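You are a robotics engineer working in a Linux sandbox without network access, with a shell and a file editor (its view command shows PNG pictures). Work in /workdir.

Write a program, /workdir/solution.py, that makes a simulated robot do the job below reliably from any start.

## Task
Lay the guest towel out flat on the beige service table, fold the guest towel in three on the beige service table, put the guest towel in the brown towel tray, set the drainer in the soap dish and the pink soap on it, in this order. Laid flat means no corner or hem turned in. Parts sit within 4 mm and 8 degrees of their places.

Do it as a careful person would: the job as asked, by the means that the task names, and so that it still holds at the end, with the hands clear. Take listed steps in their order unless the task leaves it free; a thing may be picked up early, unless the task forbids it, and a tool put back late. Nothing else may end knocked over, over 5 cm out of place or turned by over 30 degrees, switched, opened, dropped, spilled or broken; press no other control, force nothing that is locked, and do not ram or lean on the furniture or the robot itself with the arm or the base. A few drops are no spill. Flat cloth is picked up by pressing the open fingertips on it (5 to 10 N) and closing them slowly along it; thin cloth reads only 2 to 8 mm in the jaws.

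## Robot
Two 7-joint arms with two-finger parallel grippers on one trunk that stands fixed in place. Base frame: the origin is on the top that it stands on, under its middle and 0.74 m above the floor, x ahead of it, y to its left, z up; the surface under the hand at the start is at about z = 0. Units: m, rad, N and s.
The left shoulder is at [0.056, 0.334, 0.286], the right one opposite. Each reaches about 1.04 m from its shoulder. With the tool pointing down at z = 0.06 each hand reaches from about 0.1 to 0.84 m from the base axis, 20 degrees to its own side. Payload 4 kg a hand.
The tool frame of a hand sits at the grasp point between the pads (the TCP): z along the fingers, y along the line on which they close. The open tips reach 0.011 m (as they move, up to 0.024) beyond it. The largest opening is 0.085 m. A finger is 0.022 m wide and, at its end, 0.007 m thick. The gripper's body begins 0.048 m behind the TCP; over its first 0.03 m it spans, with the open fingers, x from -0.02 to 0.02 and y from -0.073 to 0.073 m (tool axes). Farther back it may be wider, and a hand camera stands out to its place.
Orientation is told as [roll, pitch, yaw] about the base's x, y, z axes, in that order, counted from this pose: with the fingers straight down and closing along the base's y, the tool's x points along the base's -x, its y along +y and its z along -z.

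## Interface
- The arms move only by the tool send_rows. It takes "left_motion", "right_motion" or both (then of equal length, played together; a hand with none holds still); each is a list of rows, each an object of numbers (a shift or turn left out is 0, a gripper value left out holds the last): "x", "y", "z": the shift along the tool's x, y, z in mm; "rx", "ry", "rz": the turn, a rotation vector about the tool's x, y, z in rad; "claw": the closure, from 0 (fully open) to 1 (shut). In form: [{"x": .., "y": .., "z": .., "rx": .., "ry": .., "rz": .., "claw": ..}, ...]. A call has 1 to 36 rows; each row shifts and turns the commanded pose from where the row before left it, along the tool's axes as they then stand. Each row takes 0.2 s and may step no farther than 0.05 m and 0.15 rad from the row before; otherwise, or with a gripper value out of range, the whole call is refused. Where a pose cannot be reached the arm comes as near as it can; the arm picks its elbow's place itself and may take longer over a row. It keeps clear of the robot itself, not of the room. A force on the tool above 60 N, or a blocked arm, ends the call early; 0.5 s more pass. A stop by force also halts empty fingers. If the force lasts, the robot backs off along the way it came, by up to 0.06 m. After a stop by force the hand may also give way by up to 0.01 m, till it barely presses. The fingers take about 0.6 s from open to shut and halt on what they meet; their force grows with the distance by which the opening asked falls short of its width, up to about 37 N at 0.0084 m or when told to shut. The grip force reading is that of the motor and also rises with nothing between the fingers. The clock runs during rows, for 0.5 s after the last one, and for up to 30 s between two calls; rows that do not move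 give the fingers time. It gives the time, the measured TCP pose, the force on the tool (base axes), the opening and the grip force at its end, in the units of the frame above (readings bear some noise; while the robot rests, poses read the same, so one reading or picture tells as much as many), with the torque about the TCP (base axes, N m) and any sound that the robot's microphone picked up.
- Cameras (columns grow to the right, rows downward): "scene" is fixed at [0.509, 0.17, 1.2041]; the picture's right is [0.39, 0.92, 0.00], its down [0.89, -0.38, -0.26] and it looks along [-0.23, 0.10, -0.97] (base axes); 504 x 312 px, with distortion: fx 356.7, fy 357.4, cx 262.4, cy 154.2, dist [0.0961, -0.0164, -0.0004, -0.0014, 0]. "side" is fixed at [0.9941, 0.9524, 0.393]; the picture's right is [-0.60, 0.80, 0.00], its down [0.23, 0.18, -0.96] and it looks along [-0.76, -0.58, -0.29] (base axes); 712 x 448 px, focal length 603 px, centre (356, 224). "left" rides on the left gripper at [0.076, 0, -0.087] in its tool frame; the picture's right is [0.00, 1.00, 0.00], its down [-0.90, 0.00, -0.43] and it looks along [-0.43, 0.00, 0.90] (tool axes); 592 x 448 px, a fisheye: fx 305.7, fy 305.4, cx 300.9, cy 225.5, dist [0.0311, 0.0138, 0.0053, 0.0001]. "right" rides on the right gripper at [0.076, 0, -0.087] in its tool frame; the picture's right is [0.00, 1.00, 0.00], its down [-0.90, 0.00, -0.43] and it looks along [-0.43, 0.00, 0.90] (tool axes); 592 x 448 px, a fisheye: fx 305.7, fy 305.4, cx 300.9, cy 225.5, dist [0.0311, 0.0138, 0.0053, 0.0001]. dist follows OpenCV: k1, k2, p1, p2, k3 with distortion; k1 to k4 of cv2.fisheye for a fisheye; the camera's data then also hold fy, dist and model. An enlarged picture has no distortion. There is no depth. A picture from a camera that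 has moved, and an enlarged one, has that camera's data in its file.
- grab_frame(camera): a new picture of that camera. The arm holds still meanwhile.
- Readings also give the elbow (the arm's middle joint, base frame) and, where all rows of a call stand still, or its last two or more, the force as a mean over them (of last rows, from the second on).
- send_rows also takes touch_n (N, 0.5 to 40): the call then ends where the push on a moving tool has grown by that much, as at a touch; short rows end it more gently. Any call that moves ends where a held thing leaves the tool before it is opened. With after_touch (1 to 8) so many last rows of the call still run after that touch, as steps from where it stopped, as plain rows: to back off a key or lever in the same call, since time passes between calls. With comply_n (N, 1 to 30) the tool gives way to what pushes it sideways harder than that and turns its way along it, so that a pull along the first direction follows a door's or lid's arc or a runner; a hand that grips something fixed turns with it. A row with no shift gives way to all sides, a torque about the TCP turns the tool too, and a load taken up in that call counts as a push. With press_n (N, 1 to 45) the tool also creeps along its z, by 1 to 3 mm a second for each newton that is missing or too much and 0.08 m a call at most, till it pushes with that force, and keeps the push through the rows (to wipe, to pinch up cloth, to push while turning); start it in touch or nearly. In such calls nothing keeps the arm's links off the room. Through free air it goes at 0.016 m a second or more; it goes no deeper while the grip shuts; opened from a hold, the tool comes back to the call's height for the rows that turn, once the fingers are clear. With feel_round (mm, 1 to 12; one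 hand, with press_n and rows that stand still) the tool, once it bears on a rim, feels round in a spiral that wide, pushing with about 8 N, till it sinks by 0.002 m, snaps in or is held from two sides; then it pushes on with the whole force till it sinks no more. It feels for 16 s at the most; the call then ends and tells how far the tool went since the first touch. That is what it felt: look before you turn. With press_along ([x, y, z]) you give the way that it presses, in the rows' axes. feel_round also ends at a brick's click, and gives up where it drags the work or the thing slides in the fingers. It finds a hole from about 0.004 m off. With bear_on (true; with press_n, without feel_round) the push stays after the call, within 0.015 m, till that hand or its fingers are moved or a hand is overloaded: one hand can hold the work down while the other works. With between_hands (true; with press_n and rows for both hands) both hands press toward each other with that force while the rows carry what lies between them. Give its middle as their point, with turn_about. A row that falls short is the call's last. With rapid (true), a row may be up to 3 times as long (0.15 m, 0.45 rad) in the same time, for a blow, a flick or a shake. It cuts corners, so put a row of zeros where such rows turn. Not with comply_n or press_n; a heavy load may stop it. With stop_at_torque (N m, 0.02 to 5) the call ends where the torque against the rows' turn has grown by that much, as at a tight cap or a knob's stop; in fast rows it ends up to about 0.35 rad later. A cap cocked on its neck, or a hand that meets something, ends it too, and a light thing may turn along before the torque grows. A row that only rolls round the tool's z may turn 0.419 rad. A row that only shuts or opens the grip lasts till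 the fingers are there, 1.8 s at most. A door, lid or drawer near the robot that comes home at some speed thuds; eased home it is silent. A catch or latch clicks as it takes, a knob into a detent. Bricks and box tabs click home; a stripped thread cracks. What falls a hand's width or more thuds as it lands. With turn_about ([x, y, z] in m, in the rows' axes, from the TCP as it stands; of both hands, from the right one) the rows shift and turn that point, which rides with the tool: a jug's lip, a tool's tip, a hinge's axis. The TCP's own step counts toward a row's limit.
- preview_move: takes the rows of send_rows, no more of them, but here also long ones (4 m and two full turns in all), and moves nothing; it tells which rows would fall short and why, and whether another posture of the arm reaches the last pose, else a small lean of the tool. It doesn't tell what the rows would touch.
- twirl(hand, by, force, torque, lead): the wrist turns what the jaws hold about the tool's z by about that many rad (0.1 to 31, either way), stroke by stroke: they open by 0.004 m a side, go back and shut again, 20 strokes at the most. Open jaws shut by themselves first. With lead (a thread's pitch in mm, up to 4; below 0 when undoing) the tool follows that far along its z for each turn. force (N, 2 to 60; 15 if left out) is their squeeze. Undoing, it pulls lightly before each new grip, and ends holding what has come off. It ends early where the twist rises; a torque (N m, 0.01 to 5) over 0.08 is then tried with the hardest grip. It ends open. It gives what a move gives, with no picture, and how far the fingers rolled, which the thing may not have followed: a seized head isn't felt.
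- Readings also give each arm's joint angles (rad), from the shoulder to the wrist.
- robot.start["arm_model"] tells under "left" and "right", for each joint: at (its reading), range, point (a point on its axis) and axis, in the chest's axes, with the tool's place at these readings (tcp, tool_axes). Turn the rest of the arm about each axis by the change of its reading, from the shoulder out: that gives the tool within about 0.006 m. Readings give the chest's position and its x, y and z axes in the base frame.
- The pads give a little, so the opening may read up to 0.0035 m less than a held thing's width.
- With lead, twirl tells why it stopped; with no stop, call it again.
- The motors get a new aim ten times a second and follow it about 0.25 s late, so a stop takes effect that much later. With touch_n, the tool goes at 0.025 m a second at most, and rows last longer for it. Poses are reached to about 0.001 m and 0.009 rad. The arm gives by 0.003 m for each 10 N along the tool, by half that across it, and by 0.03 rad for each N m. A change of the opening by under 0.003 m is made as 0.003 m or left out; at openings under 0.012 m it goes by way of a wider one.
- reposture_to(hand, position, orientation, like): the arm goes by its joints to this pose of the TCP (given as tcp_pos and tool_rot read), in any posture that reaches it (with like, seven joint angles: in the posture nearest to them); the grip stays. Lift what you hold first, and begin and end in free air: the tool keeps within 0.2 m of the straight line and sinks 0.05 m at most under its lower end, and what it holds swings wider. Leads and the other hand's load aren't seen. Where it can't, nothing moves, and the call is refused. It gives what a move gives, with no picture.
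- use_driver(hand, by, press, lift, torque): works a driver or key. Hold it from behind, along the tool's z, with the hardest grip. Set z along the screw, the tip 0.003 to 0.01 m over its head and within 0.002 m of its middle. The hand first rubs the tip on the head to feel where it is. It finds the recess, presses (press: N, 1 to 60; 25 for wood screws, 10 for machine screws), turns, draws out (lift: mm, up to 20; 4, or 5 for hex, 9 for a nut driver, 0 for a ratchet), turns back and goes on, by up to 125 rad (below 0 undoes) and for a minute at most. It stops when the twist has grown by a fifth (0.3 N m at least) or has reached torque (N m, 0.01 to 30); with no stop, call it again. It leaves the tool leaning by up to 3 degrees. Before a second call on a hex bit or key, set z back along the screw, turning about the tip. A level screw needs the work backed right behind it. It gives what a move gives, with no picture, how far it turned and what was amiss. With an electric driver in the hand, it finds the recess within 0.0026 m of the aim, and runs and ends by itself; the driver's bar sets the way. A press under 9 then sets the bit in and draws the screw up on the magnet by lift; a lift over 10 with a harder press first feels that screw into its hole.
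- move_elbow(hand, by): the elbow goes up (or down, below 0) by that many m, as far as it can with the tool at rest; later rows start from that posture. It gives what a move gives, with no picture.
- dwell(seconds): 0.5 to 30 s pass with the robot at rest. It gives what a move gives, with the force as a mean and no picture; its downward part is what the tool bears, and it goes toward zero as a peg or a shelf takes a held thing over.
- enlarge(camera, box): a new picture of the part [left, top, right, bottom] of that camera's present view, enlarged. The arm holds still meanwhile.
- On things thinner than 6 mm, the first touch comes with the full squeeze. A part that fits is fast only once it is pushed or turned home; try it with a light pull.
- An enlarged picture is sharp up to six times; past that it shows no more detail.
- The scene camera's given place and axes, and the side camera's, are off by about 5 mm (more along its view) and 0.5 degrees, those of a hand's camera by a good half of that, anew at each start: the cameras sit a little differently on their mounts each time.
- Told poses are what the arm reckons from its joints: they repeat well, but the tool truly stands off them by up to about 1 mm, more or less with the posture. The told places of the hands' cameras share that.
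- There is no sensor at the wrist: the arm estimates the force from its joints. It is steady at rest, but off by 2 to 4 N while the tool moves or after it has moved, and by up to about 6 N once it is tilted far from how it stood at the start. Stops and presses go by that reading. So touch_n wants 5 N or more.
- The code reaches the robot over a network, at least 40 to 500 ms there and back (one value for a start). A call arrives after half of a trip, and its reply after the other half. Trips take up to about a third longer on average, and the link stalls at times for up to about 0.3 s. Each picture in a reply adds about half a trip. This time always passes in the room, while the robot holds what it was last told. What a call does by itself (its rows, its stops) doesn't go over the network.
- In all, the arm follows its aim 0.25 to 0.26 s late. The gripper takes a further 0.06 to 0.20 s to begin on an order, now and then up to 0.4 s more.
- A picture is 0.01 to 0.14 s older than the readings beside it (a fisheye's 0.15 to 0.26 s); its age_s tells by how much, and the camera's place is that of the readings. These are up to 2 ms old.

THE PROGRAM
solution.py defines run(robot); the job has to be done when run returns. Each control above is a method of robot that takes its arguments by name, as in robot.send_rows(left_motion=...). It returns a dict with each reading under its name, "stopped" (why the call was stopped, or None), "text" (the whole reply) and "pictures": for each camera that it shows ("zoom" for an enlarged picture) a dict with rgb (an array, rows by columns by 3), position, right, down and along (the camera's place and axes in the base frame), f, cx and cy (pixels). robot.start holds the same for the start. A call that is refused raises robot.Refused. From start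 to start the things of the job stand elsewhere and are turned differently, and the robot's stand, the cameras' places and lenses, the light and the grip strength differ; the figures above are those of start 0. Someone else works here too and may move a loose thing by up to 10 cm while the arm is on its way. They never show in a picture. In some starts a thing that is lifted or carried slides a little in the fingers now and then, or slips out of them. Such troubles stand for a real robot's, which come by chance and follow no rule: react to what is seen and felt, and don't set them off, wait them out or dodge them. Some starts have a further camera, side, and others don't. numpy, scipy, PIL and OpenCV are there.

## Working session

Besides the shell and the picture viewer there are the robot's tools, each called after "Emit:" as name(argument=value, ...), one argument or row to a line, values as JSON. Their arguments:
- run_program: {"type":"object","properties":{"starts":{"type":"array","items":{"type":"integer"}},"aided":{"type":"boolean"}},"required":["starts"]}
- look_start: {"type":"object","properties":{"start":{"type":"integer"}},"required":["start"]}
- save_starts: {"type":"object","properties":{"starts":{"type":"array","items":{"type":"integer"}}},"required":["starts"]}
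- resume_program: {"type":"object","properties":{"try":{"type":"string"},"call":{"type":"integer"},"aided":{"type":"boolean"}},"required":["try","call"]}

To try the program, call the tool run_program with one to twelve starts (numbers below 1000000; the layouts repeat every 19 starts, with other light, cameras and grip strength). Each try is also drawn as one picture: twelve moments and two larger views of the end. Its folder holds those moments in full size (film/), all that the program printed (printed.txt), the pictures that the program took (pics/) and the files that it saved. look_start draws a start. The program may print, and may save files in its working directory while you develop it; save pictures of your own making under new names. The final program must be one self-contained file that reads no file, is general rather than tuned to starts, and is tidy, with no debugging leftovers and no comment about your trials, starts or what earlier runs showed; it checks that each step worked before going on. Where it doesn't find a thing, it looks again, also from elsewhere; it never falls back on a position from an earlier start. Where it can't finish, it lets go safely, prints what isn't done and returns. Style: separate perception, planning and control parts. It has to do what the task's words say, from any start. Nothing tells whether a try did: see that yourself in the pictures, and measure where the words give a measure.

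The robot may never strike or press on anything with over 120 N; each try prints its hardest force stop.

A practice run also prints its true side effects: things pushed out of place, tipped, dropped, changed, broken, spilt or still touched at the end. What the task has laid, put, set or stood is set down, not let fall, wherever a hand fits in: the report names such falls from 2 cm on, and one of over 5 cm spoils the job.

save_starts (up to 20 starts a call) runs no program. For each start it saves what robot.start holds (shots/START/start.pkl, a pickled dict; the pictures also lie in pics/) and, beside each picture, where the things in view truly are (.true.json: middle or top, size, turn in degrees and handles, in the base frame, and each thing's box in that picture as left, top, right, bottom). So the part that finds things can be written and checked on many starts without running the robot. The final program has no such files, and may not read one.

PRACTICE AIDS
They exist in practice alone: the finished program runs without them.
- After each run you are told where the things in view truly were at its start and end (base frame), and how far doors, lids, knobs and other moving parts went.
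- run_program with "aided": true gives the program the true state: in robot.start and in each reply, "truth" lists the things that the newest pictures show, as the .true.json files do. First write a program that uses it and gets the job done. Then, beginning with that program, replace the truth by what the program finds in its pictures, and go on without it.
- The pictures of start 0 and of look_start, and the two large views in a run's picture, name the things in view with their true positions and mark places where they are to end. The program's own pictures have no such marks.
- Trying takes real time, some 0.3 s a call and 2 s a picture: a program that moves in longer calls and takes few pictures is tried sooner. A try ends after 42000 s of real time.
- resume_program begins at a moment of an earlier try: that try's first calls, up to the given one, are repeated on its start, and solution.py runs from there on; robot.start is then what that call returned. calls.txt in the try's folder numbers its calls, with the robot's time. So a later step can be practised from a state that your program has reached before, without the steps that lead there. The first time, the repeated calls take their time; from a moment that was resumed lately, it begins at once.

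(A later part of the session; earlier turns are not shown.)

```bash
cd /workdir && ls -la . src dev tools && cat build.sh && wc -l src/* && cat dev/dbg.py
```

```text
.:
total 140
drwxr-xr-x 12 agent agent  4096 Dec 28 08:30 .
drwxr-xr-x 22 root  root   4096 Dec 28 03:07 ..
drwxr-xr-x  2 agent agent  4096 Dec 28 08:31 __pycache__
-rwxr-xr-x  1 agent agent   113 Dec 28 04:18 build.sh
drwxr-xr-x  2 agent agent  4096 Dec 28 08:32 dev
drwxr-xr-x  2 agent agent  4096 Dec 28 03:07 pics
drwxr-xr-x 78 agent agent  4096 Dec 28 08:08 runs
drwxr-xr-x 21 agent agent  4096 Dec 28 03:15 shots
-rw-r--r--  1 agent agent 87009 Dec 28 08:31 solution.py
drwxr-xr-x  2 agent agent  4096 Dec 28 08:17 src
drwxr-xr-x  2 agent agent  4096 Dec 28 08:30 src_old
drwxr-xr-x  3 agent agent  4096 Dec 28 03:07 start0
drwxr-xr-x  2 agent agent  4096 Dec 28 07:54 tools
drwxr-xr-x  2 agent agent  4096 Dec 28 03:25 view

dev:
total 152
drwxr-xr-x  2 agent agent 4096 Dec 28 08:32 .
drwxr-xr-x 12 agent agent 4096 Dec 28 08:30 ..
-rw-r--r--  1 agent agent 4979 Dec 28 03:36 base.py
-rw-r--r--  1 agent agent 5644 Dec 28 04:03 base2.py
-rw-r--r--  1 agent agent 7099 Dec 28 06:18 dbg.py
-rw-r--r--  1 agent agent 1213 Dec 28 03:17 e1.py
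-rw-r--r--  1 agent agent  970 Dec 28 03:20 e2.py
-rw-r--r--  1 agent agent  520 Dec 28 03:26 e3.py
-rw-r--r--  1 agent agent  631 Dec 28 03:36 e4.py
-rw-r--r--  1 agent agent  559 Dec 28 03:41 e5.py
-rw-r--r--  1 agent agent 1938 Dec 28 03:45 e6.py
-rw-r--r--  1 agent agent 1857 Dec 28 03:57 e7.py
-rw-r--r--  1 agent agent 1943 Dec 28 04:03 e8.py
-rw-r--r--  1 agent agent 1663 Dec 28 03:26 kin.py
-rw-r--r--  1 agent agent 2460 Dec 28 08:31 off.py
-rw-r--r--  1 agent agent  233 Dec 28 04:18 r1.py
-rw-r--r--  1 agent agent 2953 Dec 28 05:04 r2.py
-rw-r--r--  1 agent agent 2718 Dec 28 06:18 r3.py
-rw-r--r--  1 agent agent 4021 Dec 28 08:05 r4.py
-rw-r--r--  1 agent agent 1355 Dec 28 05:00 t1.py
-rw-r--r--  1 agent agent 2189 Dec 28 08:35 t10.py
-rw-r--r--  1 agent agent 1893 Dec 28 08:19 t11.py
-rw-r--r--  1 agent agent  872 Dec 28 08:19 t12.py
-rw-r--r--  1 agent agent 1025 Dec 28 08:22 t13.py
-rw-r--r--  1 agent agent 1543 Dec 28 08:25 t14.py
-rw-r--r--  1 agent agent 1653 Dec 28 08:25 t15.py
-rw-r--r--  1 agent agent 1996 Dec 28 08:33 t16.py
-rw-r--r--  1 agent agent 2159 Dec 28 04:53 t2.py
-rw-r--r--  1 agent agent 1671 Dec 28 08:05 t3.py
-rw-r--r--  1 agent agent 1208 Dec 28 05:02 t4.py
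-rw-r--r--  1 agent agent 1239 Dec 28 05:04 t5.py
-rw-r--r--  1 agent agent  993 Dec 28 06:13 t6.py
-rw-r--r--  1 agent agent  512 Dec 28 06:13 t7.py
-rw-r--r--  1 agent agent  811 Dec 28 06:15 t8.py
-rw-r--r--  1 agent agent  695 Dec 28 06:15 t9.py

src:
total 112
drwxr-xr-x  2 agent agent  4096 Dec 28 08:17 .
drwxr-xr-x 12 agent agent  4096 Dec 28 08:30 ..
-rw-r--r--  1 agent agent  5267 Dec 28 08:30 00_head.py
-rw-r--r--  1 agent agent  3570 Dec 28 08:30 10_camera.py
-rw-r--r--  1 agent agent  5492 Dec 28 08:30 11_things.py
-rw-r--r--  1 agent agent  8294 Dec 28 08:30 12_towel.py
-rw-r--r--  1 agent agent 10127 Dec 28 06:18 20_kinematics.py
-rw-r--r--  1 agent agent  9053 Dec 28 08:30 22_table.py
-rw-r--r--  1 agent agent 18960 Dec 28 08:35 24_planner.py
-rw-r--r--  1 agent agent  6835 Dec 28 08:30 30_control.py
-rw-r--r--  1 agent agent 19657 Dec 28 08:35 40_job.py

tools:
total 28
drwxr-xr-x  2 agent agent 4096 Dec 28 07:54 .
drwxr-xr-x 12 agent agent 4096 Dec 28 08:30 ..
-rw-r--r--  1 agent agent  688 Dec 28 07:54 folds.py
-rw-r--r--  1 agent agent  749 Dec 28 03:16 mont.py
-rw-r--r--  1 agent agent  538 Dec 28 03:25 pics.py
-rw-r--r--  1 agent agent 1322 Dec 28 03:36 top.py
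-rw-r--r--  1 agent agent  655 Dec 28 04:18 tops.py
#!/bin/bash
cd /workdir; cat src/*.py "$@" > solution.py; python3 -m py_compile solution.py && wc -l solution.py
  157 src/00_head.py
   73 src/10_camera.py
  106 src/11_things.py
  167 src/12_towel.py
  190 src/20_kinematics.py
  196 src/22_table.py
  320 src/24_planner.py
  146 src/30_control.py
  411 src/40_job.py
 1766 total


import os, time, json
np.set_printoptions(precision=3, suppress=True, linewidth=170)
T0 = time.time()
START = int(os.getcwd().split('start')[-1]) if 'start' in os.getcwd() else -1
TRUTH = {}
def note_truth(reply):
    T = reply.get('truth') or []
    for t in (T['things'] if isinstance(T, dict) else T): TRUTH[t['name']] = t
_call0 = Hands._call
CALLS = [0]
def _call(self, name, **kw):
    reply = _call0(self, name, **kw); CALLS[0] += 1; note_truth(reply); return reply
Hands._call = _call
def log(*a):
    with open('log.txt', 'a') as f: print(*a, file=f)
def true_boxes():
    out = {}
    for n, t in TRUTH.items():
        if n=='laundry tub': out['tub']=Box(np.array(t['centre'][:2]),math.radians(t['yaw']-90),0.26,0.135,0.065)
        if n=='towel tray': out['towel tray']=Box(np.array(t['top'][:2]),math.radians(t['yaw']-90),0.35,0.23,0.022)
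        if n=='soap tray': out['soap tray']=Box(np.array(t['centre'][:2]),math.radians(t['yaw']),0.26,0.14,0.012)
        for a,b in (('soap dish','dish'),('soap drainer','drainer'),('guest soap','soap')):
            if n==a: out[b]=Box(np.array(t['centre'][:2]),math.radians(t['yaw']),*SIZES[b][:2],t.get('foot_top_z',[0,0.004+SIZES[b][2]])[1])
    return out
LAST = {}
def top_picture(view, centre, half=0.3, res=0.0015):
    n = int(2*half/res); X, Y = np.meshgrid(centre[0]+half-res*np.arange(n), centre[1]+half-res*np.arange(n), indexing='ij')
    im = view.sample(view.rgb, np.stack([X, Y, 0*X+0.005], -1))[..., ::-1].astype(np.uint8).copy()
    return im, lambda p: (int(round((centre[1]+half-p[1])/res)), int(round((centre[0]+half-p[0])/res)))
_view0, _see0, _take0, _pinch0, _feel0, _send0 = Job.view, Job.see_towel, Job.take_hold, Hands.pinch, Hands.feel, Hands._send
import pickle
def _view(self, camera):
    LAST['view'] = _view0(self, camera); LAST['camera'] = camera; return LAST['view']
def save_top():
    cv2.imwrite(f"top_{LAST['n']:02d}.jpg", LAST['im'])
def keep(*a):
    with open('data.pkl', 'ab') as f: pickle.dump(a, f)
ZOOM = False
def _see(self, *a, **k):
    o = _see0(self, *a, **k); t = TRUTH.get('guest towel', {}); C = np.array(t.get('own_corners', np.zeros((4,3)))); LAST['C'] = C
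    log(f"[{CALLS[0]}] t={self.hands.reading['t']} wall={time.time()-T0:.0f} area {o.area:.4f} box {o.box.length:.3f}x{o.box.width:.3f}", 'open', t.get('lies_open'), 'top', t.get('top_z'), 'sides', norm(C-np.roll(C,-1,0)), 'cz', C[:,2], 'FLAT' if flat_corners(o) is not None else '')
    LAST['im'], LAST['px'] = top_picture(LAST['view'], o.box.centre); LAST['n'] = LAST.get('n', -1)+1
    for k, c in enumerate(C):
        if t: cv2.circle(LAST['im'], LAST['px'](c), 3, (0,0,255), -1); cv2.putText(LAST['im'], str(k), LAST['px'](c+[0.005,-0.005,0]), 0, 0.45, (0,0,255), 1)
    cv2.putText(LAST['im'], f"s{START} #{CALLS[0]} {t.get('lies_open','')} {o.box.length:.3f}x{o.box.width:.3f}", (4,16), 0, 0.55, (0,0,0), 2)
    keep('see', CALLS[0], LAST['n'], t, self.last_held, o.points)
    for tip in o.tips():
        cv2.putText(LAST['im'], f"{tip.crispness:.1f}"[1:], LAST['px'](tip.place-0.02*tip.inward+[-0.006,0.01]), 0, 0.5, (255,0,0), 2)
        if ZOOM and LAST['n'] > 0 and tip.angle < 2.0:
            px = LAST['view'].project(at_height(tip.place + 0.02*tip.inward + 0.045*np.array([(1,1),(1,-1),(-1,1),(-1,-1)]), 0.005))
            try: self.hands.enlargement(LAST['camera'], np.clip(np.r_[px.min(0), px.max(0)], 0, [591,447,591,447])); keep('zoom', CALLS[0], tip.place, tip.inward)
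            except Setback as e: log('   zoom', e)
    save_top(); return o
def _take(self, outline, grips, make_plan, *a, **k):
    def made(g):
        t = time.process_time(); plan = make_plan(g)
        if plan is None: log('     no plan', [x.spot for x in g])
        else:
            for x in g: cv2.line(LAST['im'], LAST['px'](x.spot-x.gap/2*normal(heading(x.along))), LAST['px'](x.spot+x.gap/2*normal(heading(x.along))), (255,0,255) if 'pull' in plan else (0,255,255), 2)
            save_top(); log('     plan cpu', round(time.process_time()-t, 1), 'corner dist', [norm(LAST['C'][:, :2]-x.spot).min().round(3).item() for x in g], {h[0]: (p[0,:6], plan['carry'][h][-1,:6]) for h, p in plan['touch'].items()})
        return plan
    try:
        plan = _take0(self, outline, grips, made, *a, **k)
        if plan: log('     lifted', [(self.hands.opening(h), self.hands.reading[h+'_grasp_force']) for h in plan['touch']])
        return plan
    except Setback as e:
        log('     SETBACK', e, {h: self.hands.opening(h) for h in HANDS}); raise
def _pinch(self, hands, *a, **k):
    z = [round(self.place(h)[Z],4) for h in hands]; t = self.reading['t']; _pinch0(self, hands, *a, **k)
    log(f'     pinch [{CALLS[0]}] touch z', *z, 'dt', round(self.reading['t']-t,1), [(float(self.place(h)[Z].round(4)), self.opening(h), self.reading[h+'_grasp_force']) for h in hands])
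def _feel(self, ends, *a, **k):
    d = norm(self.place('left')-self.place('right')); r = _feel0(self, ends, *a, **k)
    if min(np.atleast_2d(p)[-1][Z] for p in ends.values()) > 0.1:
        log(f'     pull [{CALLS[0]}] {d:.3f} ->', norm(self.place('left')-self.place('right')).round(3), self.reading['stopped'], [(self.opening(h), self.reading[h+'_wrist_force']) for h in HANDS])
    return r
def _send(self, rows, **k):
    op = {h: self.opening(h) for h in rows if self.aim[h][GAP] == 0 and rows[h][-1][GAP] > 0}
    if op: log(f'     release [{CALLS[0]}]', op)
    r = _send0(self, rows, **k); miss = max(norm(p[-1][:3]-self.place(h)) for h, p in rows.items())
    if not k and (r['stopped'] or miss > 0.004): log(f'     !! [{CALLS[0]}] miss {miss:.3f}', r['stopped'], {h: (p[-1], self.opening(h), self.reading[h+'_wrist_force']) for h, p in rows.items()}, r['text'][:160].replace('\n', ' | '))
    return r
Job.view, Job.see_towel, Job.take_hold, Hands.pinch, Hands.feel, Hands._send = _view, _see, _take, _pinch, _feel, _send
_tight0 = Hands.tighten
def _tight(self, hands):
    c = CALLS[0]; t = self.reading['t']; _tight0(self, hands)
    if CALLS[0] > c: log('     tighten dt', round(self.reading['t']-t,1), [(self.opening(h), self.reading[h+'_grasp_force']) for h in hands])
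Hands.tighten = _tight
def side_shot(job, point, name, r=0.06):
    if 'side' not in job.hands.robot.start['pictures']: return
    px = View(job.hands.robot.start['pictures']['side']).project(np.asarray(point)); w = 36
    try: p = job.hands.enlargement('side', np.clip(np.r_[px-[w,0.7*w], px+[w,0.7*w]], 0, [711,447,711,447]))
    except Setback: return
    cv2.imwrite(name+'.jpg', cv2.resize(np.asarray(p['rgb'])[..., ::-1], (360, 252), interpolation=cv2.INTER_AREA))
def end_corners(o, angle):
    """corners of the end from which `angle` points into the towel, anticlockwise"""
    a = nearest_turn(o.box.angle, angle, math.pi/2); way = heading(a); u, v = o.points @ way, o.points @ normal(way)
    lo, hi = np.percentile(u, [3, 97]); want = [lo*way + s*normal(way) for s in (v.max(), v.min())]
    tips = o.tips(); P = [min((t.place for t in tips), key=lambda p: norm(p-w)) for w in want]
    return [p if norm(p-w) < 0.03 else w for p, w in zip(P, want)], hi-lo
```

```bash
cd /workdir && cat src/40_job*
```

```text
# ======================================================================================
# The job: looking about
# ======================================================================================

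class Lookout:
    """Takes the cameras to where they see well, and keeps the places of the things up to date."""

    def __init__(self, hands, planner):
        self.hands, self.planner, self.things = hands, planner, planner.things
        self.camera_errors = {}

    def view(self, camera):
        return View(self.hands.picture(camera), self.camera_errors.get(camera, np.zeros(2)))

    def _look(self, plan):
        if plan is None:
            raise Setback("found no place to look from")
        self.hands.move(plan["approach"])
        return self.view(*plan["camera"])

    def look_over(self, box, margin):
        return self._look(self.planner.look(ring(box.corners(margin), 0.04)))

    def find(self, view, name, near, reach, strictness=1.0):
        """The thing's box within reach of a place in this view, or None."""
        if name == "tub":
            heap = Outline.find(view, HEAP_IN_TUB)
            return heap and standing_at(self.things, name, heap.box.centre, heap.box.angle)
        box, match = find_box(view, name, standing_at(self.things, name, near, 0.0), reach)
        return standing_at(self.things, name, box.centre, box.angle) if match > strictness * LEAST_MATCH[name] else None

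    def _guesses(self, name):
        """Where a large thing may be: where it was, where the scene camera shows it, or anywhere in reach."""
        if name in self.things:
            yield self.things[name]
        for x, y in itertools.product((0.45, 0.15), (0.55, 0.2, -0.2, -0.55)):
            shown = self.find(self.view("scene"), name, np.array([0.35, 0.0]), 0.65, strictness=0.7)
            if shown is not None:
                yield shown
            yield Box(np.array([x, y]), 0.0, 0.3, 0.3)

    def locate(self, name):
        """Find a large thing with a hand's camera."""
        for box in self._guesses(name):
            for _ in range(3):
                view = self.look_over(box, 0.04)
                box = self.find(view, name, box.centre, 0.25)
                if box is None:
                    break
                if view.shows(at_height(ring(box.corners(0.01)), box.top)).mean() > 0.9:
                    self.things[name] = box
                    return box
        raise Setback(f"the {name} is not in sight")

    def see_towel(self, region):
        """The towel's whole outline, from a look at the region or at wherever it shows."""
        for attempt in range(4):
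            outline = Outline.find(self.look_over(region, 0.03 + 0.03 * attempt))
            if outline is not None and outline.whole:
                return outline
            outline = outline or Outline.find(self.view("scene"))
            region = outline.box if outline else region
        raise Setback("the towel is not in sight")

    def _calibrate(self, hand, name):
        """Learn how the hand's camera sits from two opposite looks at a small thing."""
        box, views, boxes = self.things[name], [], []
        for turn in (math.pi / 2, -math.pi / 2):
            views.append(self._look(self.planner.close_look(hand, box, easy_yaw(hand, box.centre) + turn)))
            boxes.append(self.find(views[-1], name, box.centre, 0.03))
        if all(boxes) and norm(boxes[0].centre - boxes[1].centre) < 0.02:
            self.camera_errors[hand] = camera_error(views, boxes)

    def inspect(self, hand, name):
        """Measure a small thing from close above; where it is gone, look for it from farther off."""
        box = self.things.get(name)
        for attempt in range(6):
            if box is None:
                tray = self.things["soap tray"]
                box = self.find(self.look_over(tray, 0.04 + 0.025 * attempt), name, tray.centre, 0.12 + 0.04 * attempt)
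                continue
            guess = self.things[name] = box
            yaw = nearest_turn(box.angle, easy_yaw(hand, box.centre))
            box = self.find(self._look(self.planner.close_look(hand, box, yaw)), name, box.centre, 0.12)
            if box is not None and hand not in self.camera_errors:
                self.things[name] = box
                self._calibrate(hand, name)
            elif box is not None and norm(box.centre - guess.centre) < 0.015 and abs(box.top - guess.top) < 0.003:
                self.things[name] = box
                return box
        raise Setback(f"the {name} is not in sight")


# ======================================================================================
# The job: the towel
# ======================================================================================

class TowelWork:
    """Each step looks at the towel and does the next thing that it needs."""

    def __init__(self, hands, planner, lookout):
        self.hands, self.lookout, self.things = hands, lookout, planner.things
        self.planner = ClothPlanner(planner)
        self.region = None
        self.last_held, self.areas = np.zeros((0, 2)), []
        self.folds, self.inward, self.flap_in_sight = 0, 0.0, False
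        self.leeway = 1.0

    def step(self):
        """True once the towel lies folded in the tray."""
        towel = self.lookout.see_towel(self.region or self.lookout.locate("tub"))
        self.region = self.region and towel.box
        if self.folds and not self._is_neat(towel):
            print("The fold is untidy; laying the towel out again.")
            self.folds, self.areas, self.last_held = 0, [], np.zeros((0, 2))
            self.leeway += 0.2
        if self.folds == 2:
            if self.things["towel tray"].distance(towel.points).max() < 0.004 * (self.leeway - 1):
                return True
            self._stow(towel)
        elif self.folds == 1:
            if not self._fold(towel, self.inward + math.pi):
                self._bring_within_reach(towel)
        else:
            homeward = nearest_turn(towel.box.angle, bearing(-towel.centre))
            if not (self._lies_flat(towel) and (self._fold(towel, homeward) or self._fold(towel, homeward + math.pi))):
                self._spread(towel)
        return False

    def _lies_flat(self, towel):
        if not towel.is_flat():
            return False
        on_table = min(self.things[name].distance(towel.points).min() for name in STANDING) > -0.006 * self.leeway
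        self.leeway += 0.2 * (not on_table)
        return on_table

    def _is_neat(self, towel):
        """Whether the folded towel is a rectangle of the right size whose hem has not curled back."""
        box = towel.rectangle(self.inward)
        flaws = [(box.length - TOWEL_LENGTH * (3 - self.folds) / 3) / 0.024, (box.width - TOWEL_WIDTH - 0.012) / 0.024,
                 np.abs(box.distance(towel.points)).max() / 0.022]
        if np.abs(flaws).max() > self.leeway:
            return False
        flap = towel.flap_length(self.inward) if self.flap_in_sight else None
        whole_flap = TOWEL_LENGTH - box.length if self.folds == 1 else box.length
        return flap is None or whole_flap - flap < 0.038 * self.leeway

    def _take_hold(self, towel, grips, plan):
        """Look closely at each grip, pinch and lift. Returns the plan to go on with."""
        hands, holders = self.hands, list(plan["touch"])
        hands.move(plan["approach"])
        shifts = {hand: towel.shift_to(Outline.find(self.lookout.view(hand)), grip.spot) for hand, grip in zip(holders, grips)}
        if any(shift is None for shift in shifts.values()):
            raise Setback("the towel is not where it was seen")
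        plan = shifted_plan(plan, shifts)
        hands.move(plan["descend"])
        if any(hands.lower(hand, altered(plan["touch"][hand][0], z=-0.002)) > 0.037 for hand in holders):
            raise Setback("a finger landed on something hard")
        hands.pinch(holders)
        hands.tighten(holders)
        hands.move(plan["lift"])
        if not all(map(hands.holds, holders)):
            raise Setback("a pinch came up empty")
        self.region = towel.box
        return plan

    def _set_down(self, plan):
        """Carry the towel to its place and let go. Tells whether every grip held till then."""
        self.hands.move(plan["carry"])
        holders = [hand for hand in plan["carry"] if self.hands.holds(hand)]
        self.last_held = np.array([self.hands.place(hand)[XY] for hand in holders]).reshape(-1, 2)
        self.hands.move({hand: poses[0] for hand, poses in plan["release"].items()})
        self.hands.move({hand: poses[1:] for hand, poses in plan["release"].items()})
        return len(holders) == len(plan["carry"])

    def _drag_out(self, hold, plan):
        """Lay the hanging towel down, and note where it should then be."""
        last_rows = np.mean([poses[-2:, XY] for poses in plan["carry"].values()], 0)
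        way = unit(last_rows[1] - last_rows[0])
        self.region = Box(last_rows[1] + way * (GATHERED - hold.hang) / 2, bearing(way),
                          hold.hang + GATHERED, 2 * hold.footprint[0, 1])
        self._set_down(plan)

    def _holds_for(self, towel):
        """Ways to lift a towel that is not flat yet, the most promising first."""
        yield from bunch_holds(towel, self.things["tub"].centre, self.things["tub"].angle)
        if len(self.areas) >= 4 and max(self.areas[-3:]) < 1.05 * max(self.areas[:-3]):
            self.areas = []
        else:
            yield from pair_holds(towel, self.last_held)[:14]
        yield from tip_holds(towel, self.last_held)
        yield from bunch_holds(towel, towel.centre, towel.box.angle)

    def _pull_taut(self, hold, plan):
        """Part the hands till the towel is taut; the distance tells how it hangs."""
        hands = self.hands
        if all(map(hands.holds, HANDS)):
            hands.feel(plan["pull"], force=7.0)
        holders = [hand for hand in HANDS if hands.holds(hand)]
        if not holders:
            raise Slip("the towel slipped out of the fingers")
        taut = norm(hands.place("left") - hands.place("right")) - 0.006
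        if len(holders) == 2:
            choices = [Hold((), span, hang_for(span), neat=True) for span in (taut, min(taut, hold.span), min(taut, SPANS[0]))]
        else:
            choices = [replace(ONE_HANDED, hang=hang) for hang in (ONE_HANDED.hang, 0.35, 0.25)]
        for hold in choices:
            plan = self.planner.lay_held(holders, hold)
            if plan is not None:
                if len(holders) == 1:
                    hands.move(plan["approach"])
                hands.move(plan["hoist"])
                return hold, plan
        raise Setback("found no way to lay the towel down")

    def _spread(self, towel):
        self.areas.append(towel.area)
        for hold in self._holds_for(towel):
            plan = self.planner.lay(hold, self.planner.spreading_places(hold))
            if plan is not None:
                self.hands.move(self._take_hold(towel, hold.grips, plan)["hoist"])
                if hold.slack or not all(map(self.hands.holds, plan["hoist"])):
                    hold, plan = self._pull_taut(hold, plan)
                self._drag_out(hold, plan)
                return
        raise Setback("found no way to take hold of the towel")

    def _fold(self, towel, inward):
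        """Fold over the end from which an angle points into the towel; False if the hands can't."""
        grips, box = edge_grips(*towel.end_corners(inward)), towel.rectangle(inward)
        reach = box.length if self.folds else 2 * TOWEL_LENGTH / 3
        plan = self.planner.fold(grips, reach - 0.01, self.folds + 1)
        if plan is None:
            return False
        held = self._set_down(self._take_hold(towel, grips, plan))
        self.folds, self.inward, self.flap_in_sight = (self.folds + 1) * held, box.angle, True
        length = TOWEL_LENGTH * (3 - self.folds) / 3
        self.region = replace(box, centre=box.world(((box.length - length) / 2, 0.0)), length=length + 0.04)
        return True

    def _bring_within_reach(self, towel):
        """Lay the half folded towel down where its other end can be folded."""
        hold = fold_edge_hold(towel, self.inward)
        plan = self.planner.lay(hold, self.planner.folding_places(hold))
        if plan is None:
            self.folds = 0
            raise Setback("found no way to make the second fold")
        self.hands.move(self._take_hold(towel, hold.grips, plan)["hoist"])
        self._drag_out(hold, plan)
        self.inward = self.region.angle + math.pi

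    def _stow(self, towel):
        self.lookout.locate("towel tray")
        holds = [parcel_hold(towel, self.inward + turn) for turn in (math.pi / 2, -math.pi / 2)]
        for hold in holds:
            plan = self.planner.lay(hold, self.planner.tray_places(), TRAY_FLOOR)
            if plan is not None:
                self.hands.move(self._take_hold(towel, hold.grips, plan)["hoist"])
                self._drag_out(hold, plan)
                self.inward, self.flap_in_sight = self.region.angle + math.pi / 2, False
                return
        self.folds = 0
        raise Setback("found no way to carry the towel to the tray")


# ======================================================================================
# The job: the drainer and the soap
# ======================================================================================

class SoapWork:
    """Each step measures the parts and sets the next one in its place."""

    def __init__(self, hands, planner, lookout):
        self.hands, self.planner, self.lookout, self.things = hands, planner, lookout, planner.things
        self.hand = self.drainer_home = None
        self.drainer_is_in = False

    def step(self):
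        """True once the drainer is in the dish with the soap square on it."""
        things = self.things
        if self.hand is None:
            tray = self.lookout.locate("soap tray")
            hand = min(HANDS, key=lambda hand: norm(BASES[hand] - tray.centre))
            for name in SMALL:
                self.lookout.inspect(hand, name)
            self.hand, self.drainer_home = hand, things["drainer"]
        drainer = self.lookout.inspect(self.hand, "drainer")
        self.drainer_is_in &= sits_on(drainer, things["dish"], 0.008, 0.12)
        if self.drainer_is_in:
            if sits_on(self.lookout.inspect(self.hand, "soap"), drainer, 0.0025, 0.07):
                return True
            self._transfer("soap", drainer)
        elif things["dish"].distance(ring(drainer.corners(), 0.01)).min() < 0:
            self._transfer("drainer", self.drainer_home, exactly=False)
        else:
            self._transfer("drainer", self.lookout.inspect(self.hand, "dish"))
            self.drainer_is_in = True
        return False

    def _grip(self, name, plan):
        hands, hand, thing = self.hands, self.hand, self.things[name]
        hands.move(plan["approach"])
        hands.move(plan["over"])
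        seen = self.lookout.find(self.lookout.view(hand), name, thing.centre, 0.02)
        if seen is None or not sits_on(seen, thing, 0.009, 0.15):
            raise Setback(f"the {name} is not where it was seen")
        hands.move(plan["descend"])
        hands.feel(plan["touch"])
        if hands.place(hand)[Z] > plan["touch"][hand][0, Z] + 0.004:
            raise Setback(f"a finger touched something beside the {name}")
        hands.set_gap([hand], 0.0)
        if abs(hands.opening(hand) - plan["grip"][hand][0, GAP]) > 0.008:
            raise Setback(f"the fingers did not get the {name}")

    def _transfer(self, name, place, exactly=True):
        """Set a thing down at a box's place. If it comes to stand too high or too low, take it back."""
        hands, hand = self.hands, self.hand
        goal = standing_at(self.things, name, place.centre, place.angle)
        plan = self.planner.transfer(hand, name, goal)
        if plan is None:
            raise Setback(f"found no way to take the {name}")
        self._grip(name, plan)
        grip, carry, put = (altered(plan[part][hand], gap=0.0) for part in ("grip", "carry", "put"))
        hands.move({hand: carry}, step=0.02)
        height = hands.lower(hand, put[0])
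        if exactly and not -0.003 < height < 0.0075:
            hands.move({hand: [carry[1], carry[0], altered(grip[0], rise=CARRY_ROOM)]}, step=0.02)
            raise Setback(f"the {name} did not come to stand in its place")
        hands.set_gap([hand], plan["release"][hand][0, GAP])
        hands.move({hand: plan["release"][hand][1]})
        self.things[name] = goal


# ======================================================================================
# The job as a whole
# ======================================================================================

class Job:
    def __init__(self, robot):
        self.hands = Hands(robot)
        self.planner = Planner(self.hands, things={})
        self.lookout = Lookout(self.hands, self.planner)
        self.towel = TowelWork(self.hands, self.planner, self.lookout)
        self.soap = SoapWork(self.hands, self.planner, self.lookout)

    def survey(self):
        self.take_rest_posture()
        for name in STANDING:
            self.lookout.locate(name)
        return True

    def take_rest_posture(self):
        for hand in HANDS[::-1]:
            self.hands.reposture(hand, rest_pose(hand), self.planner.rest_joints[hand])

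    def let_go(self):
        """Set down what is held, open the hands and bring them to rest, as far as each can be done."""
        hands = self.hands

        def lower():
            holders = [hand for hand in HANDS if hands.holds(hand)]
            high = {h: air_pose(h, hands.aim[h][XY], HOVER, hands.aim[h][YAW], 0.0) for h in holders if hands.aim[h][Z] > HOVER}
            if high:
                hands.move(high)
            for hand in holders:
                hands.feel({hand: altered(hands.aim[hand], z=0.008)})

        def open_fingers():
            hands.move({h: altered(p, gap=p[GAP] or np.clip(hands.opening(h) + 0.012, CORNER_GAP, OPEN))
                        for h, p in hands.aim.items()})

        def rise():
            hands.move({h: altered(p, z=max(p[Z], HOVER + 0.03)) for h, p in hands.aim.items()})

        def retreat():
            plan = self.planner.retreat()
            if plan is not None:
                hands.move(plan["approach"])

        for part in (lower, open_fingers, rise, retreat, self.take_rest_posture):
            with contextlib.suppress(Setback):
                part()

    def persist(self, step, tries):
        """Repeat a step till it finds its work done."""
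        for _ in range(tries):
            try:
                if step():
                    return True
            except Setback as setback:
                print("Trying again:", setback)
                self.let_go()
        return False

    def undone(self, towel_done, soap_done):
        tasks = ["lay the towel out flat", "fold it in three", "put it in the tray", "set the drainer in the dish",
                 "set the soap on the drainer"]
        return tasks[3 + self.soap.drainer_is_in + soap_done if towel_done else self.towel.folds:]


def run(robot):
    job, towel_done, soap_done = Job(robot), False, False
    try:
        towel_done = job.persist(job.survey, 3) and job.persist(job.towel.step, 45)
        soap_done = towel_done and job.persist(job.soap.step, 20)
    finally:
        job.let_go()
        undone = job.undone(towel_done, soap_done)
        print("Not done: " + "; ".join(undone) if undone else "The job is done.")
```

```bash
cd /workdir && cat src/00_head* src/30_control*
```

```text
"""Lay out, fold and stow the guest towel, then stack the drainer and the soap in the dish.

Parts: geometry, perception (pictures to places), planning (places to hand paths),
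control (hand paths to robot calls) and the job, which runs and checks the steps.
Units are m, rad and N, in the base frame.
"""
import contextlib
import itertools
import math
from dataclasses import dataclass, replace

import cv2
import numpy as np
from scipy import ndimage, optimize
from scipy.spatial import ConvexHull, cKDTree
from scipy.spatial.transform import Rotation

HANDS = ("left", "right")
BASES = {"left": np.array([0.06, 0.33]), "right": np.array([0.06, -0.33])}
OPEN = 0.085

# Length, width and height of the things.
TOWEL_LENGTH, TOWEL_WIDTH = 0.45, 0.27
SIZES = {
    "tub": (0.26, 0.135, 0.065),
    "towel tray": (0.35, 0.23, 0.022),
    "soap tray": (0.26, 0.14, 0.012),
    "dish": (0.11, 0.07, 0.016),
    "drainer": (0.097, 0.057, 0.02),
    "soap": (0.066, 0.042, 0.022),
}
STANDING, SMALL = ("tub", "towel tray", "soap tray"), ("dish", "drainer", "soap")
TRAY_FLOOR, DISH_DEPTH = 0.004, 0.011


class Setback(Exception):
    """A step did not go as planned; the job looks again and tries anew."""


# ======================================================================================
# Geometry
# ======================================================================================

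# A hand's pose is a vector: the place of its shut fingertips, yaw, lean and the gap between the
# pads. The lean is the level direction in which the fingers point, scaled by their tilt.
XY, Z, YAW, LEAN, GAP = slice(0, 2), 2, 3, slice(4, 6), 6
FINGERS_DOWN = np.diag([-1.0, 1.0, -1.0])
TCP_TO_TIP = 0.0245


def heading(angle):
    return np.stack([np.cos(angle), np.sin(angle)], -1)


def bearing(vector):
    return np.arctan2(vector[..., 1], vector[..., 0])


def norm(vector):
    return np.linalg.norm(vector, axis=-1)


def unit(vector):
    return vector / np.maximum(norm(vector), 1e-9)[..., None]


def normal(vector):
    return np.stack([-vector[..., 1], vector[..., 0]], -1)


def turned(vector, angle):
    angle = np.asarray(angle)[..., None]
    return np.cos(angle) * vector + np.sin(angle) * normal(vector)


def cross(a, b):
    return a[..., 0] * b[..., 1] - a[..., 1] * b[..., 0]


def nearest_turn(angle, reference, period=math.pi):
    """The angle, shifted by whole periods to lie nearest to the reference."""
    return angle + period * np.round((reference - angle) / period)


def at_height(xy, z):
    xy = np.asarray(xy, float)
    return np.stack(np.broadcast_arrays(xy[..., 0], xy[..., 1], z), -1)


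def turn_matrices(rotation_vectors):
    flat = Rotation.from_rotvec(np.reshape(rotation_vectors, (-1, 3))).as_matrix()
    return flat.reshape(np.shape(rotation_vectors)[:-1] + (3, 3))


def pose(xy, z, yaw, gap, lean=(0.0, 0.0)):
    xy, lean = np.asarray(xy, float), np.asarray(lean, float)
    parts = xy[..., 0], xy[..., 1], z, yaw, lean[..., 0], lean[..., 1], gap
    return np.stack(np.broadcast_arrays(*parts), -1).astype(float)


def altered(poses, shift=(0.0, 0.0), rise=0.0, turn=0.0, z=None, gap=None):
    """A copy of the poses, shifted and turned, or with another height or gap."""
    return pose(poses[..., XY] + shift, poses[..., Z] + rise if z is None else z,
                poses[..., YAW] + turn, poses[..., GAP] if gap is None else gap, poses[..., LEAN])


def tool_axes(poses):
    """The tool's x, y and z axes, as columns."""
    lean = turn_matrices(at_height(-normal(poses[..., LEAN]), 0.0))
    return lean @ turn_matrices(poses[..., YAW, None] * [0, 0, 1]) @ FINGERS_DOWN


def tip_rise(gap):
    """How far the fingertips draw back as they swing open on their links."""
    return 0.0569 - np.sqrt(0.05715 ** 2 - (gap / 2 - 0.0053) ** 2)


@dataclass(frozen=True)
class Box:
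    """An upright box; its length lies along the angle."""
    centre: np.ndarray
    angle: float
    length: float
    width: float
    top: float = 0.0

    def world(self, local):
        along = heading(self.angle)
        return self.centre + np.asarray(local) @ np.array([along, normal(along)])

    def local(self, xy):
        along = heading(self.angle)
        return (np.asarray(xy)[..., :2] - self.centre) @ np.array([along, normal(along)]).T

    def corners(self, margin=0.0):
        half = np.array([self.length, self.width]) / 2 + margin
        return self.world(half * [(1, 1), (-1, 1), (-1, -1), (1, -1)])

    def distance(self, xy):
        """Level distance from the outline, below zero inside."""
        out = np.abs(self.local(xy)) - (self.length / 2, self.width / 2)
        return norm(np.maximum(out, 0)) + np.minimum(out.max(-1), 0)


def rim_walls(box, thickness=0.004):
    """The four walls of an open box."""
    corners = box.corners(-thickness / 2)
    return [Box((a + b) / 2, bearing(b - a), norm(b - a), thickness, box.top)
            for a, b in zip(corners, np.roll(corners, -1, 0))]


def ring(corners, step=0.02):
    """Points all along the sides of a polygon."""
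    corners = np.asarray(corners, float)
    sides = zip(corners, np.roll(corners, -1, 0))
    return np.vstack([np.linspace(a, b, max(1, math.ceil(norm(b - a) / step)), endpoint=False)
                      for a, b in sides])


# ======================================================================================
# Control
# ======================================================================================

class Slip(Setback):
    """What a hand held has left it."""


class Hands:
    """Drives the hands through poses and checks that they arrive."""

    def __init__(self, robot):
        self.robot, self.reading = robot, robot.start
        self.aim = {}
        for hand in HANDS:
            wrist = self.joints(hand)[6] * (1 if hand == "right" else -1)
            self.aim[hand] = self._measured(hand, easy_yaw(hand, self.place(hand)[XY]) + wrist,
                                            min(self.opening(hand), OPEN))

    def _turn(self, hand):
        return Rotation.from_euler("xyz", self.reading[hand + "_tool_rot"]).as_matrix()

    def place(self, hand):
        return np.array(self.reading[hand + "_tcp_pos"]) - TCP_TO_TIP * self._turn(hand)[:, 2]

    def joints(self, hand):
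        return np.array(self.reading[hand + "_joint angles"])

    def opening(self, hand):
        return self.reading[hand + "_opening"]

    def holds(self, hand):
        return self.aim[hand][GAP] < self.opening(hand) - 0.001

    def _measured(self, hand, near_yaw, gap):
        turn = self._turn(hand)
        lean = unit(-turn[:2, 2]) * math.acos(min(1.0, turn[2, 2]))
        upright = turn_matrices(at_height(normal(lean), 0.0)) @ turn
        yaw = nearest_turn(bearing(upright[:2, 0]), near_yaw, 2 * math.pi)
        return pose(self.place(hand)[XY], self.place(hand)[Z], yaw, gap, lean)

    def _aim_at_measured(self, hands):
        for hand in hands:
            self.aim[hand] = self._measured(hand, self.aim[hand][YAW], self.aim[hand][GAP])

    def _call(self, name, **arguments):
        try:
            reply = getattr(self.robot, name)(**arguments)
        except self.robot.Refused as refusal:
            raise Setback(f"{name} was refused: {refusal}") from None
        if "left_tcp_pos" in reply:
            self.reading = reply
        return reply

    @staticmethod
    def _row(start, end):
        axes, end_axes = tool_axes(start), tool_axes(end)
        shift = 1000 * axes.T @ ((end - start)[:3] - TCP_TO_TIP * (end_axes - axes)[:, 2])
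        turn = Rotation.from_matrix(axes.T @ end_axes).as_rotvec()
        row = dict(zip(("x", "y", "z", "rx", "ry", "rz"), map(float, np.r_[shift, turn])))
        if abs(end[GAP] - start[GAP]) > 1e-6:
            row["claw"] = float(np.clip(1 - end[GAP] / OPEN, 0, 1))
        return row

    def _send(self, rows, **options):
        """Rows are steps, so each call counts them from where the hands are measured to be."""
        motions = {hand + "_motion": list(map(self._row, [self.aim[hand], *poses], poses))
                   for hand, poses in rows.items()}
        reply = self._call("send_rows", **motions, **options)
        for hand, poses in rows.items():
            last = poses[-1] if not reply["stopped"] else poses[norm(poses[:, :3] - self.place(hand)).argmin()]
            self.aim[hand] = self._measured(hand, last[YAW], last[GAP])
        return reply

    def _rows(self, paths, step):
        paths = {hand: np.atleast_2d(path) for hand, path in paths.items()}
        rows, starts = {hand: [] for hand in paths}, self.aim
        for k in range(max(map(len, paths.values()))):
            ends = {hand: path[min(k, len(path) - 1)] for hand, path in paths.items()}
            count = max(1, math.ceil(max(rows_between(starts[h], ends[h], step) for h in ends) - 0.03))
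            for hand in ends:
                rows[hand] += list(np.linspace(starts[hand], ends[hand], count + 1)[1:])
            starts = ends
        return {hand: np.array(poses) for hand, poses in rows.items()}

    def move(self, paths, step=0.041):
        """Pass through the waypoints, both hands in step; go on while one still holds on."""
        rows = self._rows(paths, step)
        while True:
            part = {hand: poses[:36] for hand, poses in rows.items()}
            reply = self._send(part)
            misses = np.max([norm(part[h][:, :3] - self.place(h)) for h in part], 0)
            done = len(misses)
            if "left the tool" in (reply["stopped"] or ""):
                if not any(map(self.holds, part)):
                    raise Slip("the load slipped out of the fingers")
                done = misses.argmin() + 1
            elif reply["stopped"] or misses[-1] > 0.025:
                raise Setback(reply["stopped"] or "a hand fell short")
            if done >= max(map(len, rows.values())):
                return
            rows = self._rows({hand: poses[done:] for hand, poses in rows.items()}, 1.09 * step)

    def feel(self, ends, force=6.0):
        """Go slowly towards the poses; tell whether a force ended it."""
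        rows = {hand: poses[:36] for hand, poses in self._rows(ends, 0.005).items()}
        return bool(self._send(rows, touch_n=force)["stopped"])

    def pinch(self, hands, force=6.0, stages=2):
        """Shut the fingers while their tips keep pressing down."""
        shares = np.linspace(1, 0, stages + 1)[1:]
        rows = {hand: altered(self.aim[hand], gap=self.aim[hand][GAP] * shares) for hand in hands}
        reply = self._send(rows, press_n=force, press_along=[0, 0, 1])
        if reply["stopped"]:
            raise Setback(reply["stopped"])

    def tighten(self, hands):
        """Where the fingers have stalled with a weak grip, ease them and shut them once more."""
        for _ in range(3):
            weak = [hand for hand in hands if self.reading[hand + "_grasp_force"] < 12 and self.holds(hand)]
            if weak:
                self.set_gap(weak, 0.013)
                self.set_gap(weak, 0.0)

    def lower(self, hand, target):
        """Lower the hand till it or its load stands; returns how far above the target that is."""
        self.feel({hand: altered(target, rise=-0.01)})
        return self.place(hand)[Z] - target[Z]

    def set_gap(self, hands, gap):
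        self.move({hand: altered(self.aim[hand], gap=gap) for hand in hands})

    def reposture(self, hand, target, joints):
        axes = tool_axes(target)
        reply = self._call("reposture_to", hand=hand, like=list(map(float, joints)),
                           position=(target[:3] - TCP_TO_TIP * axes[:, 2]).tolist(),
                           orientation=Rotation.from_matrix(axes @ FINGERS_DOWN).as_euler("xyz").tolist())
        self.aim[hand] = altered(target, gap=self.aim[hand][GAP])
        if reply["stopped"] or norm(target[:3] - self.place(hand)) > 0.015:
            self._aim_at_measured([hand])
            raise Setback(reply["stopped"] or "the arm did not reach its posture")

    def picture(self, camera):
        return self._call("grab_frame", camera=camera)["pictures"][camera]
```

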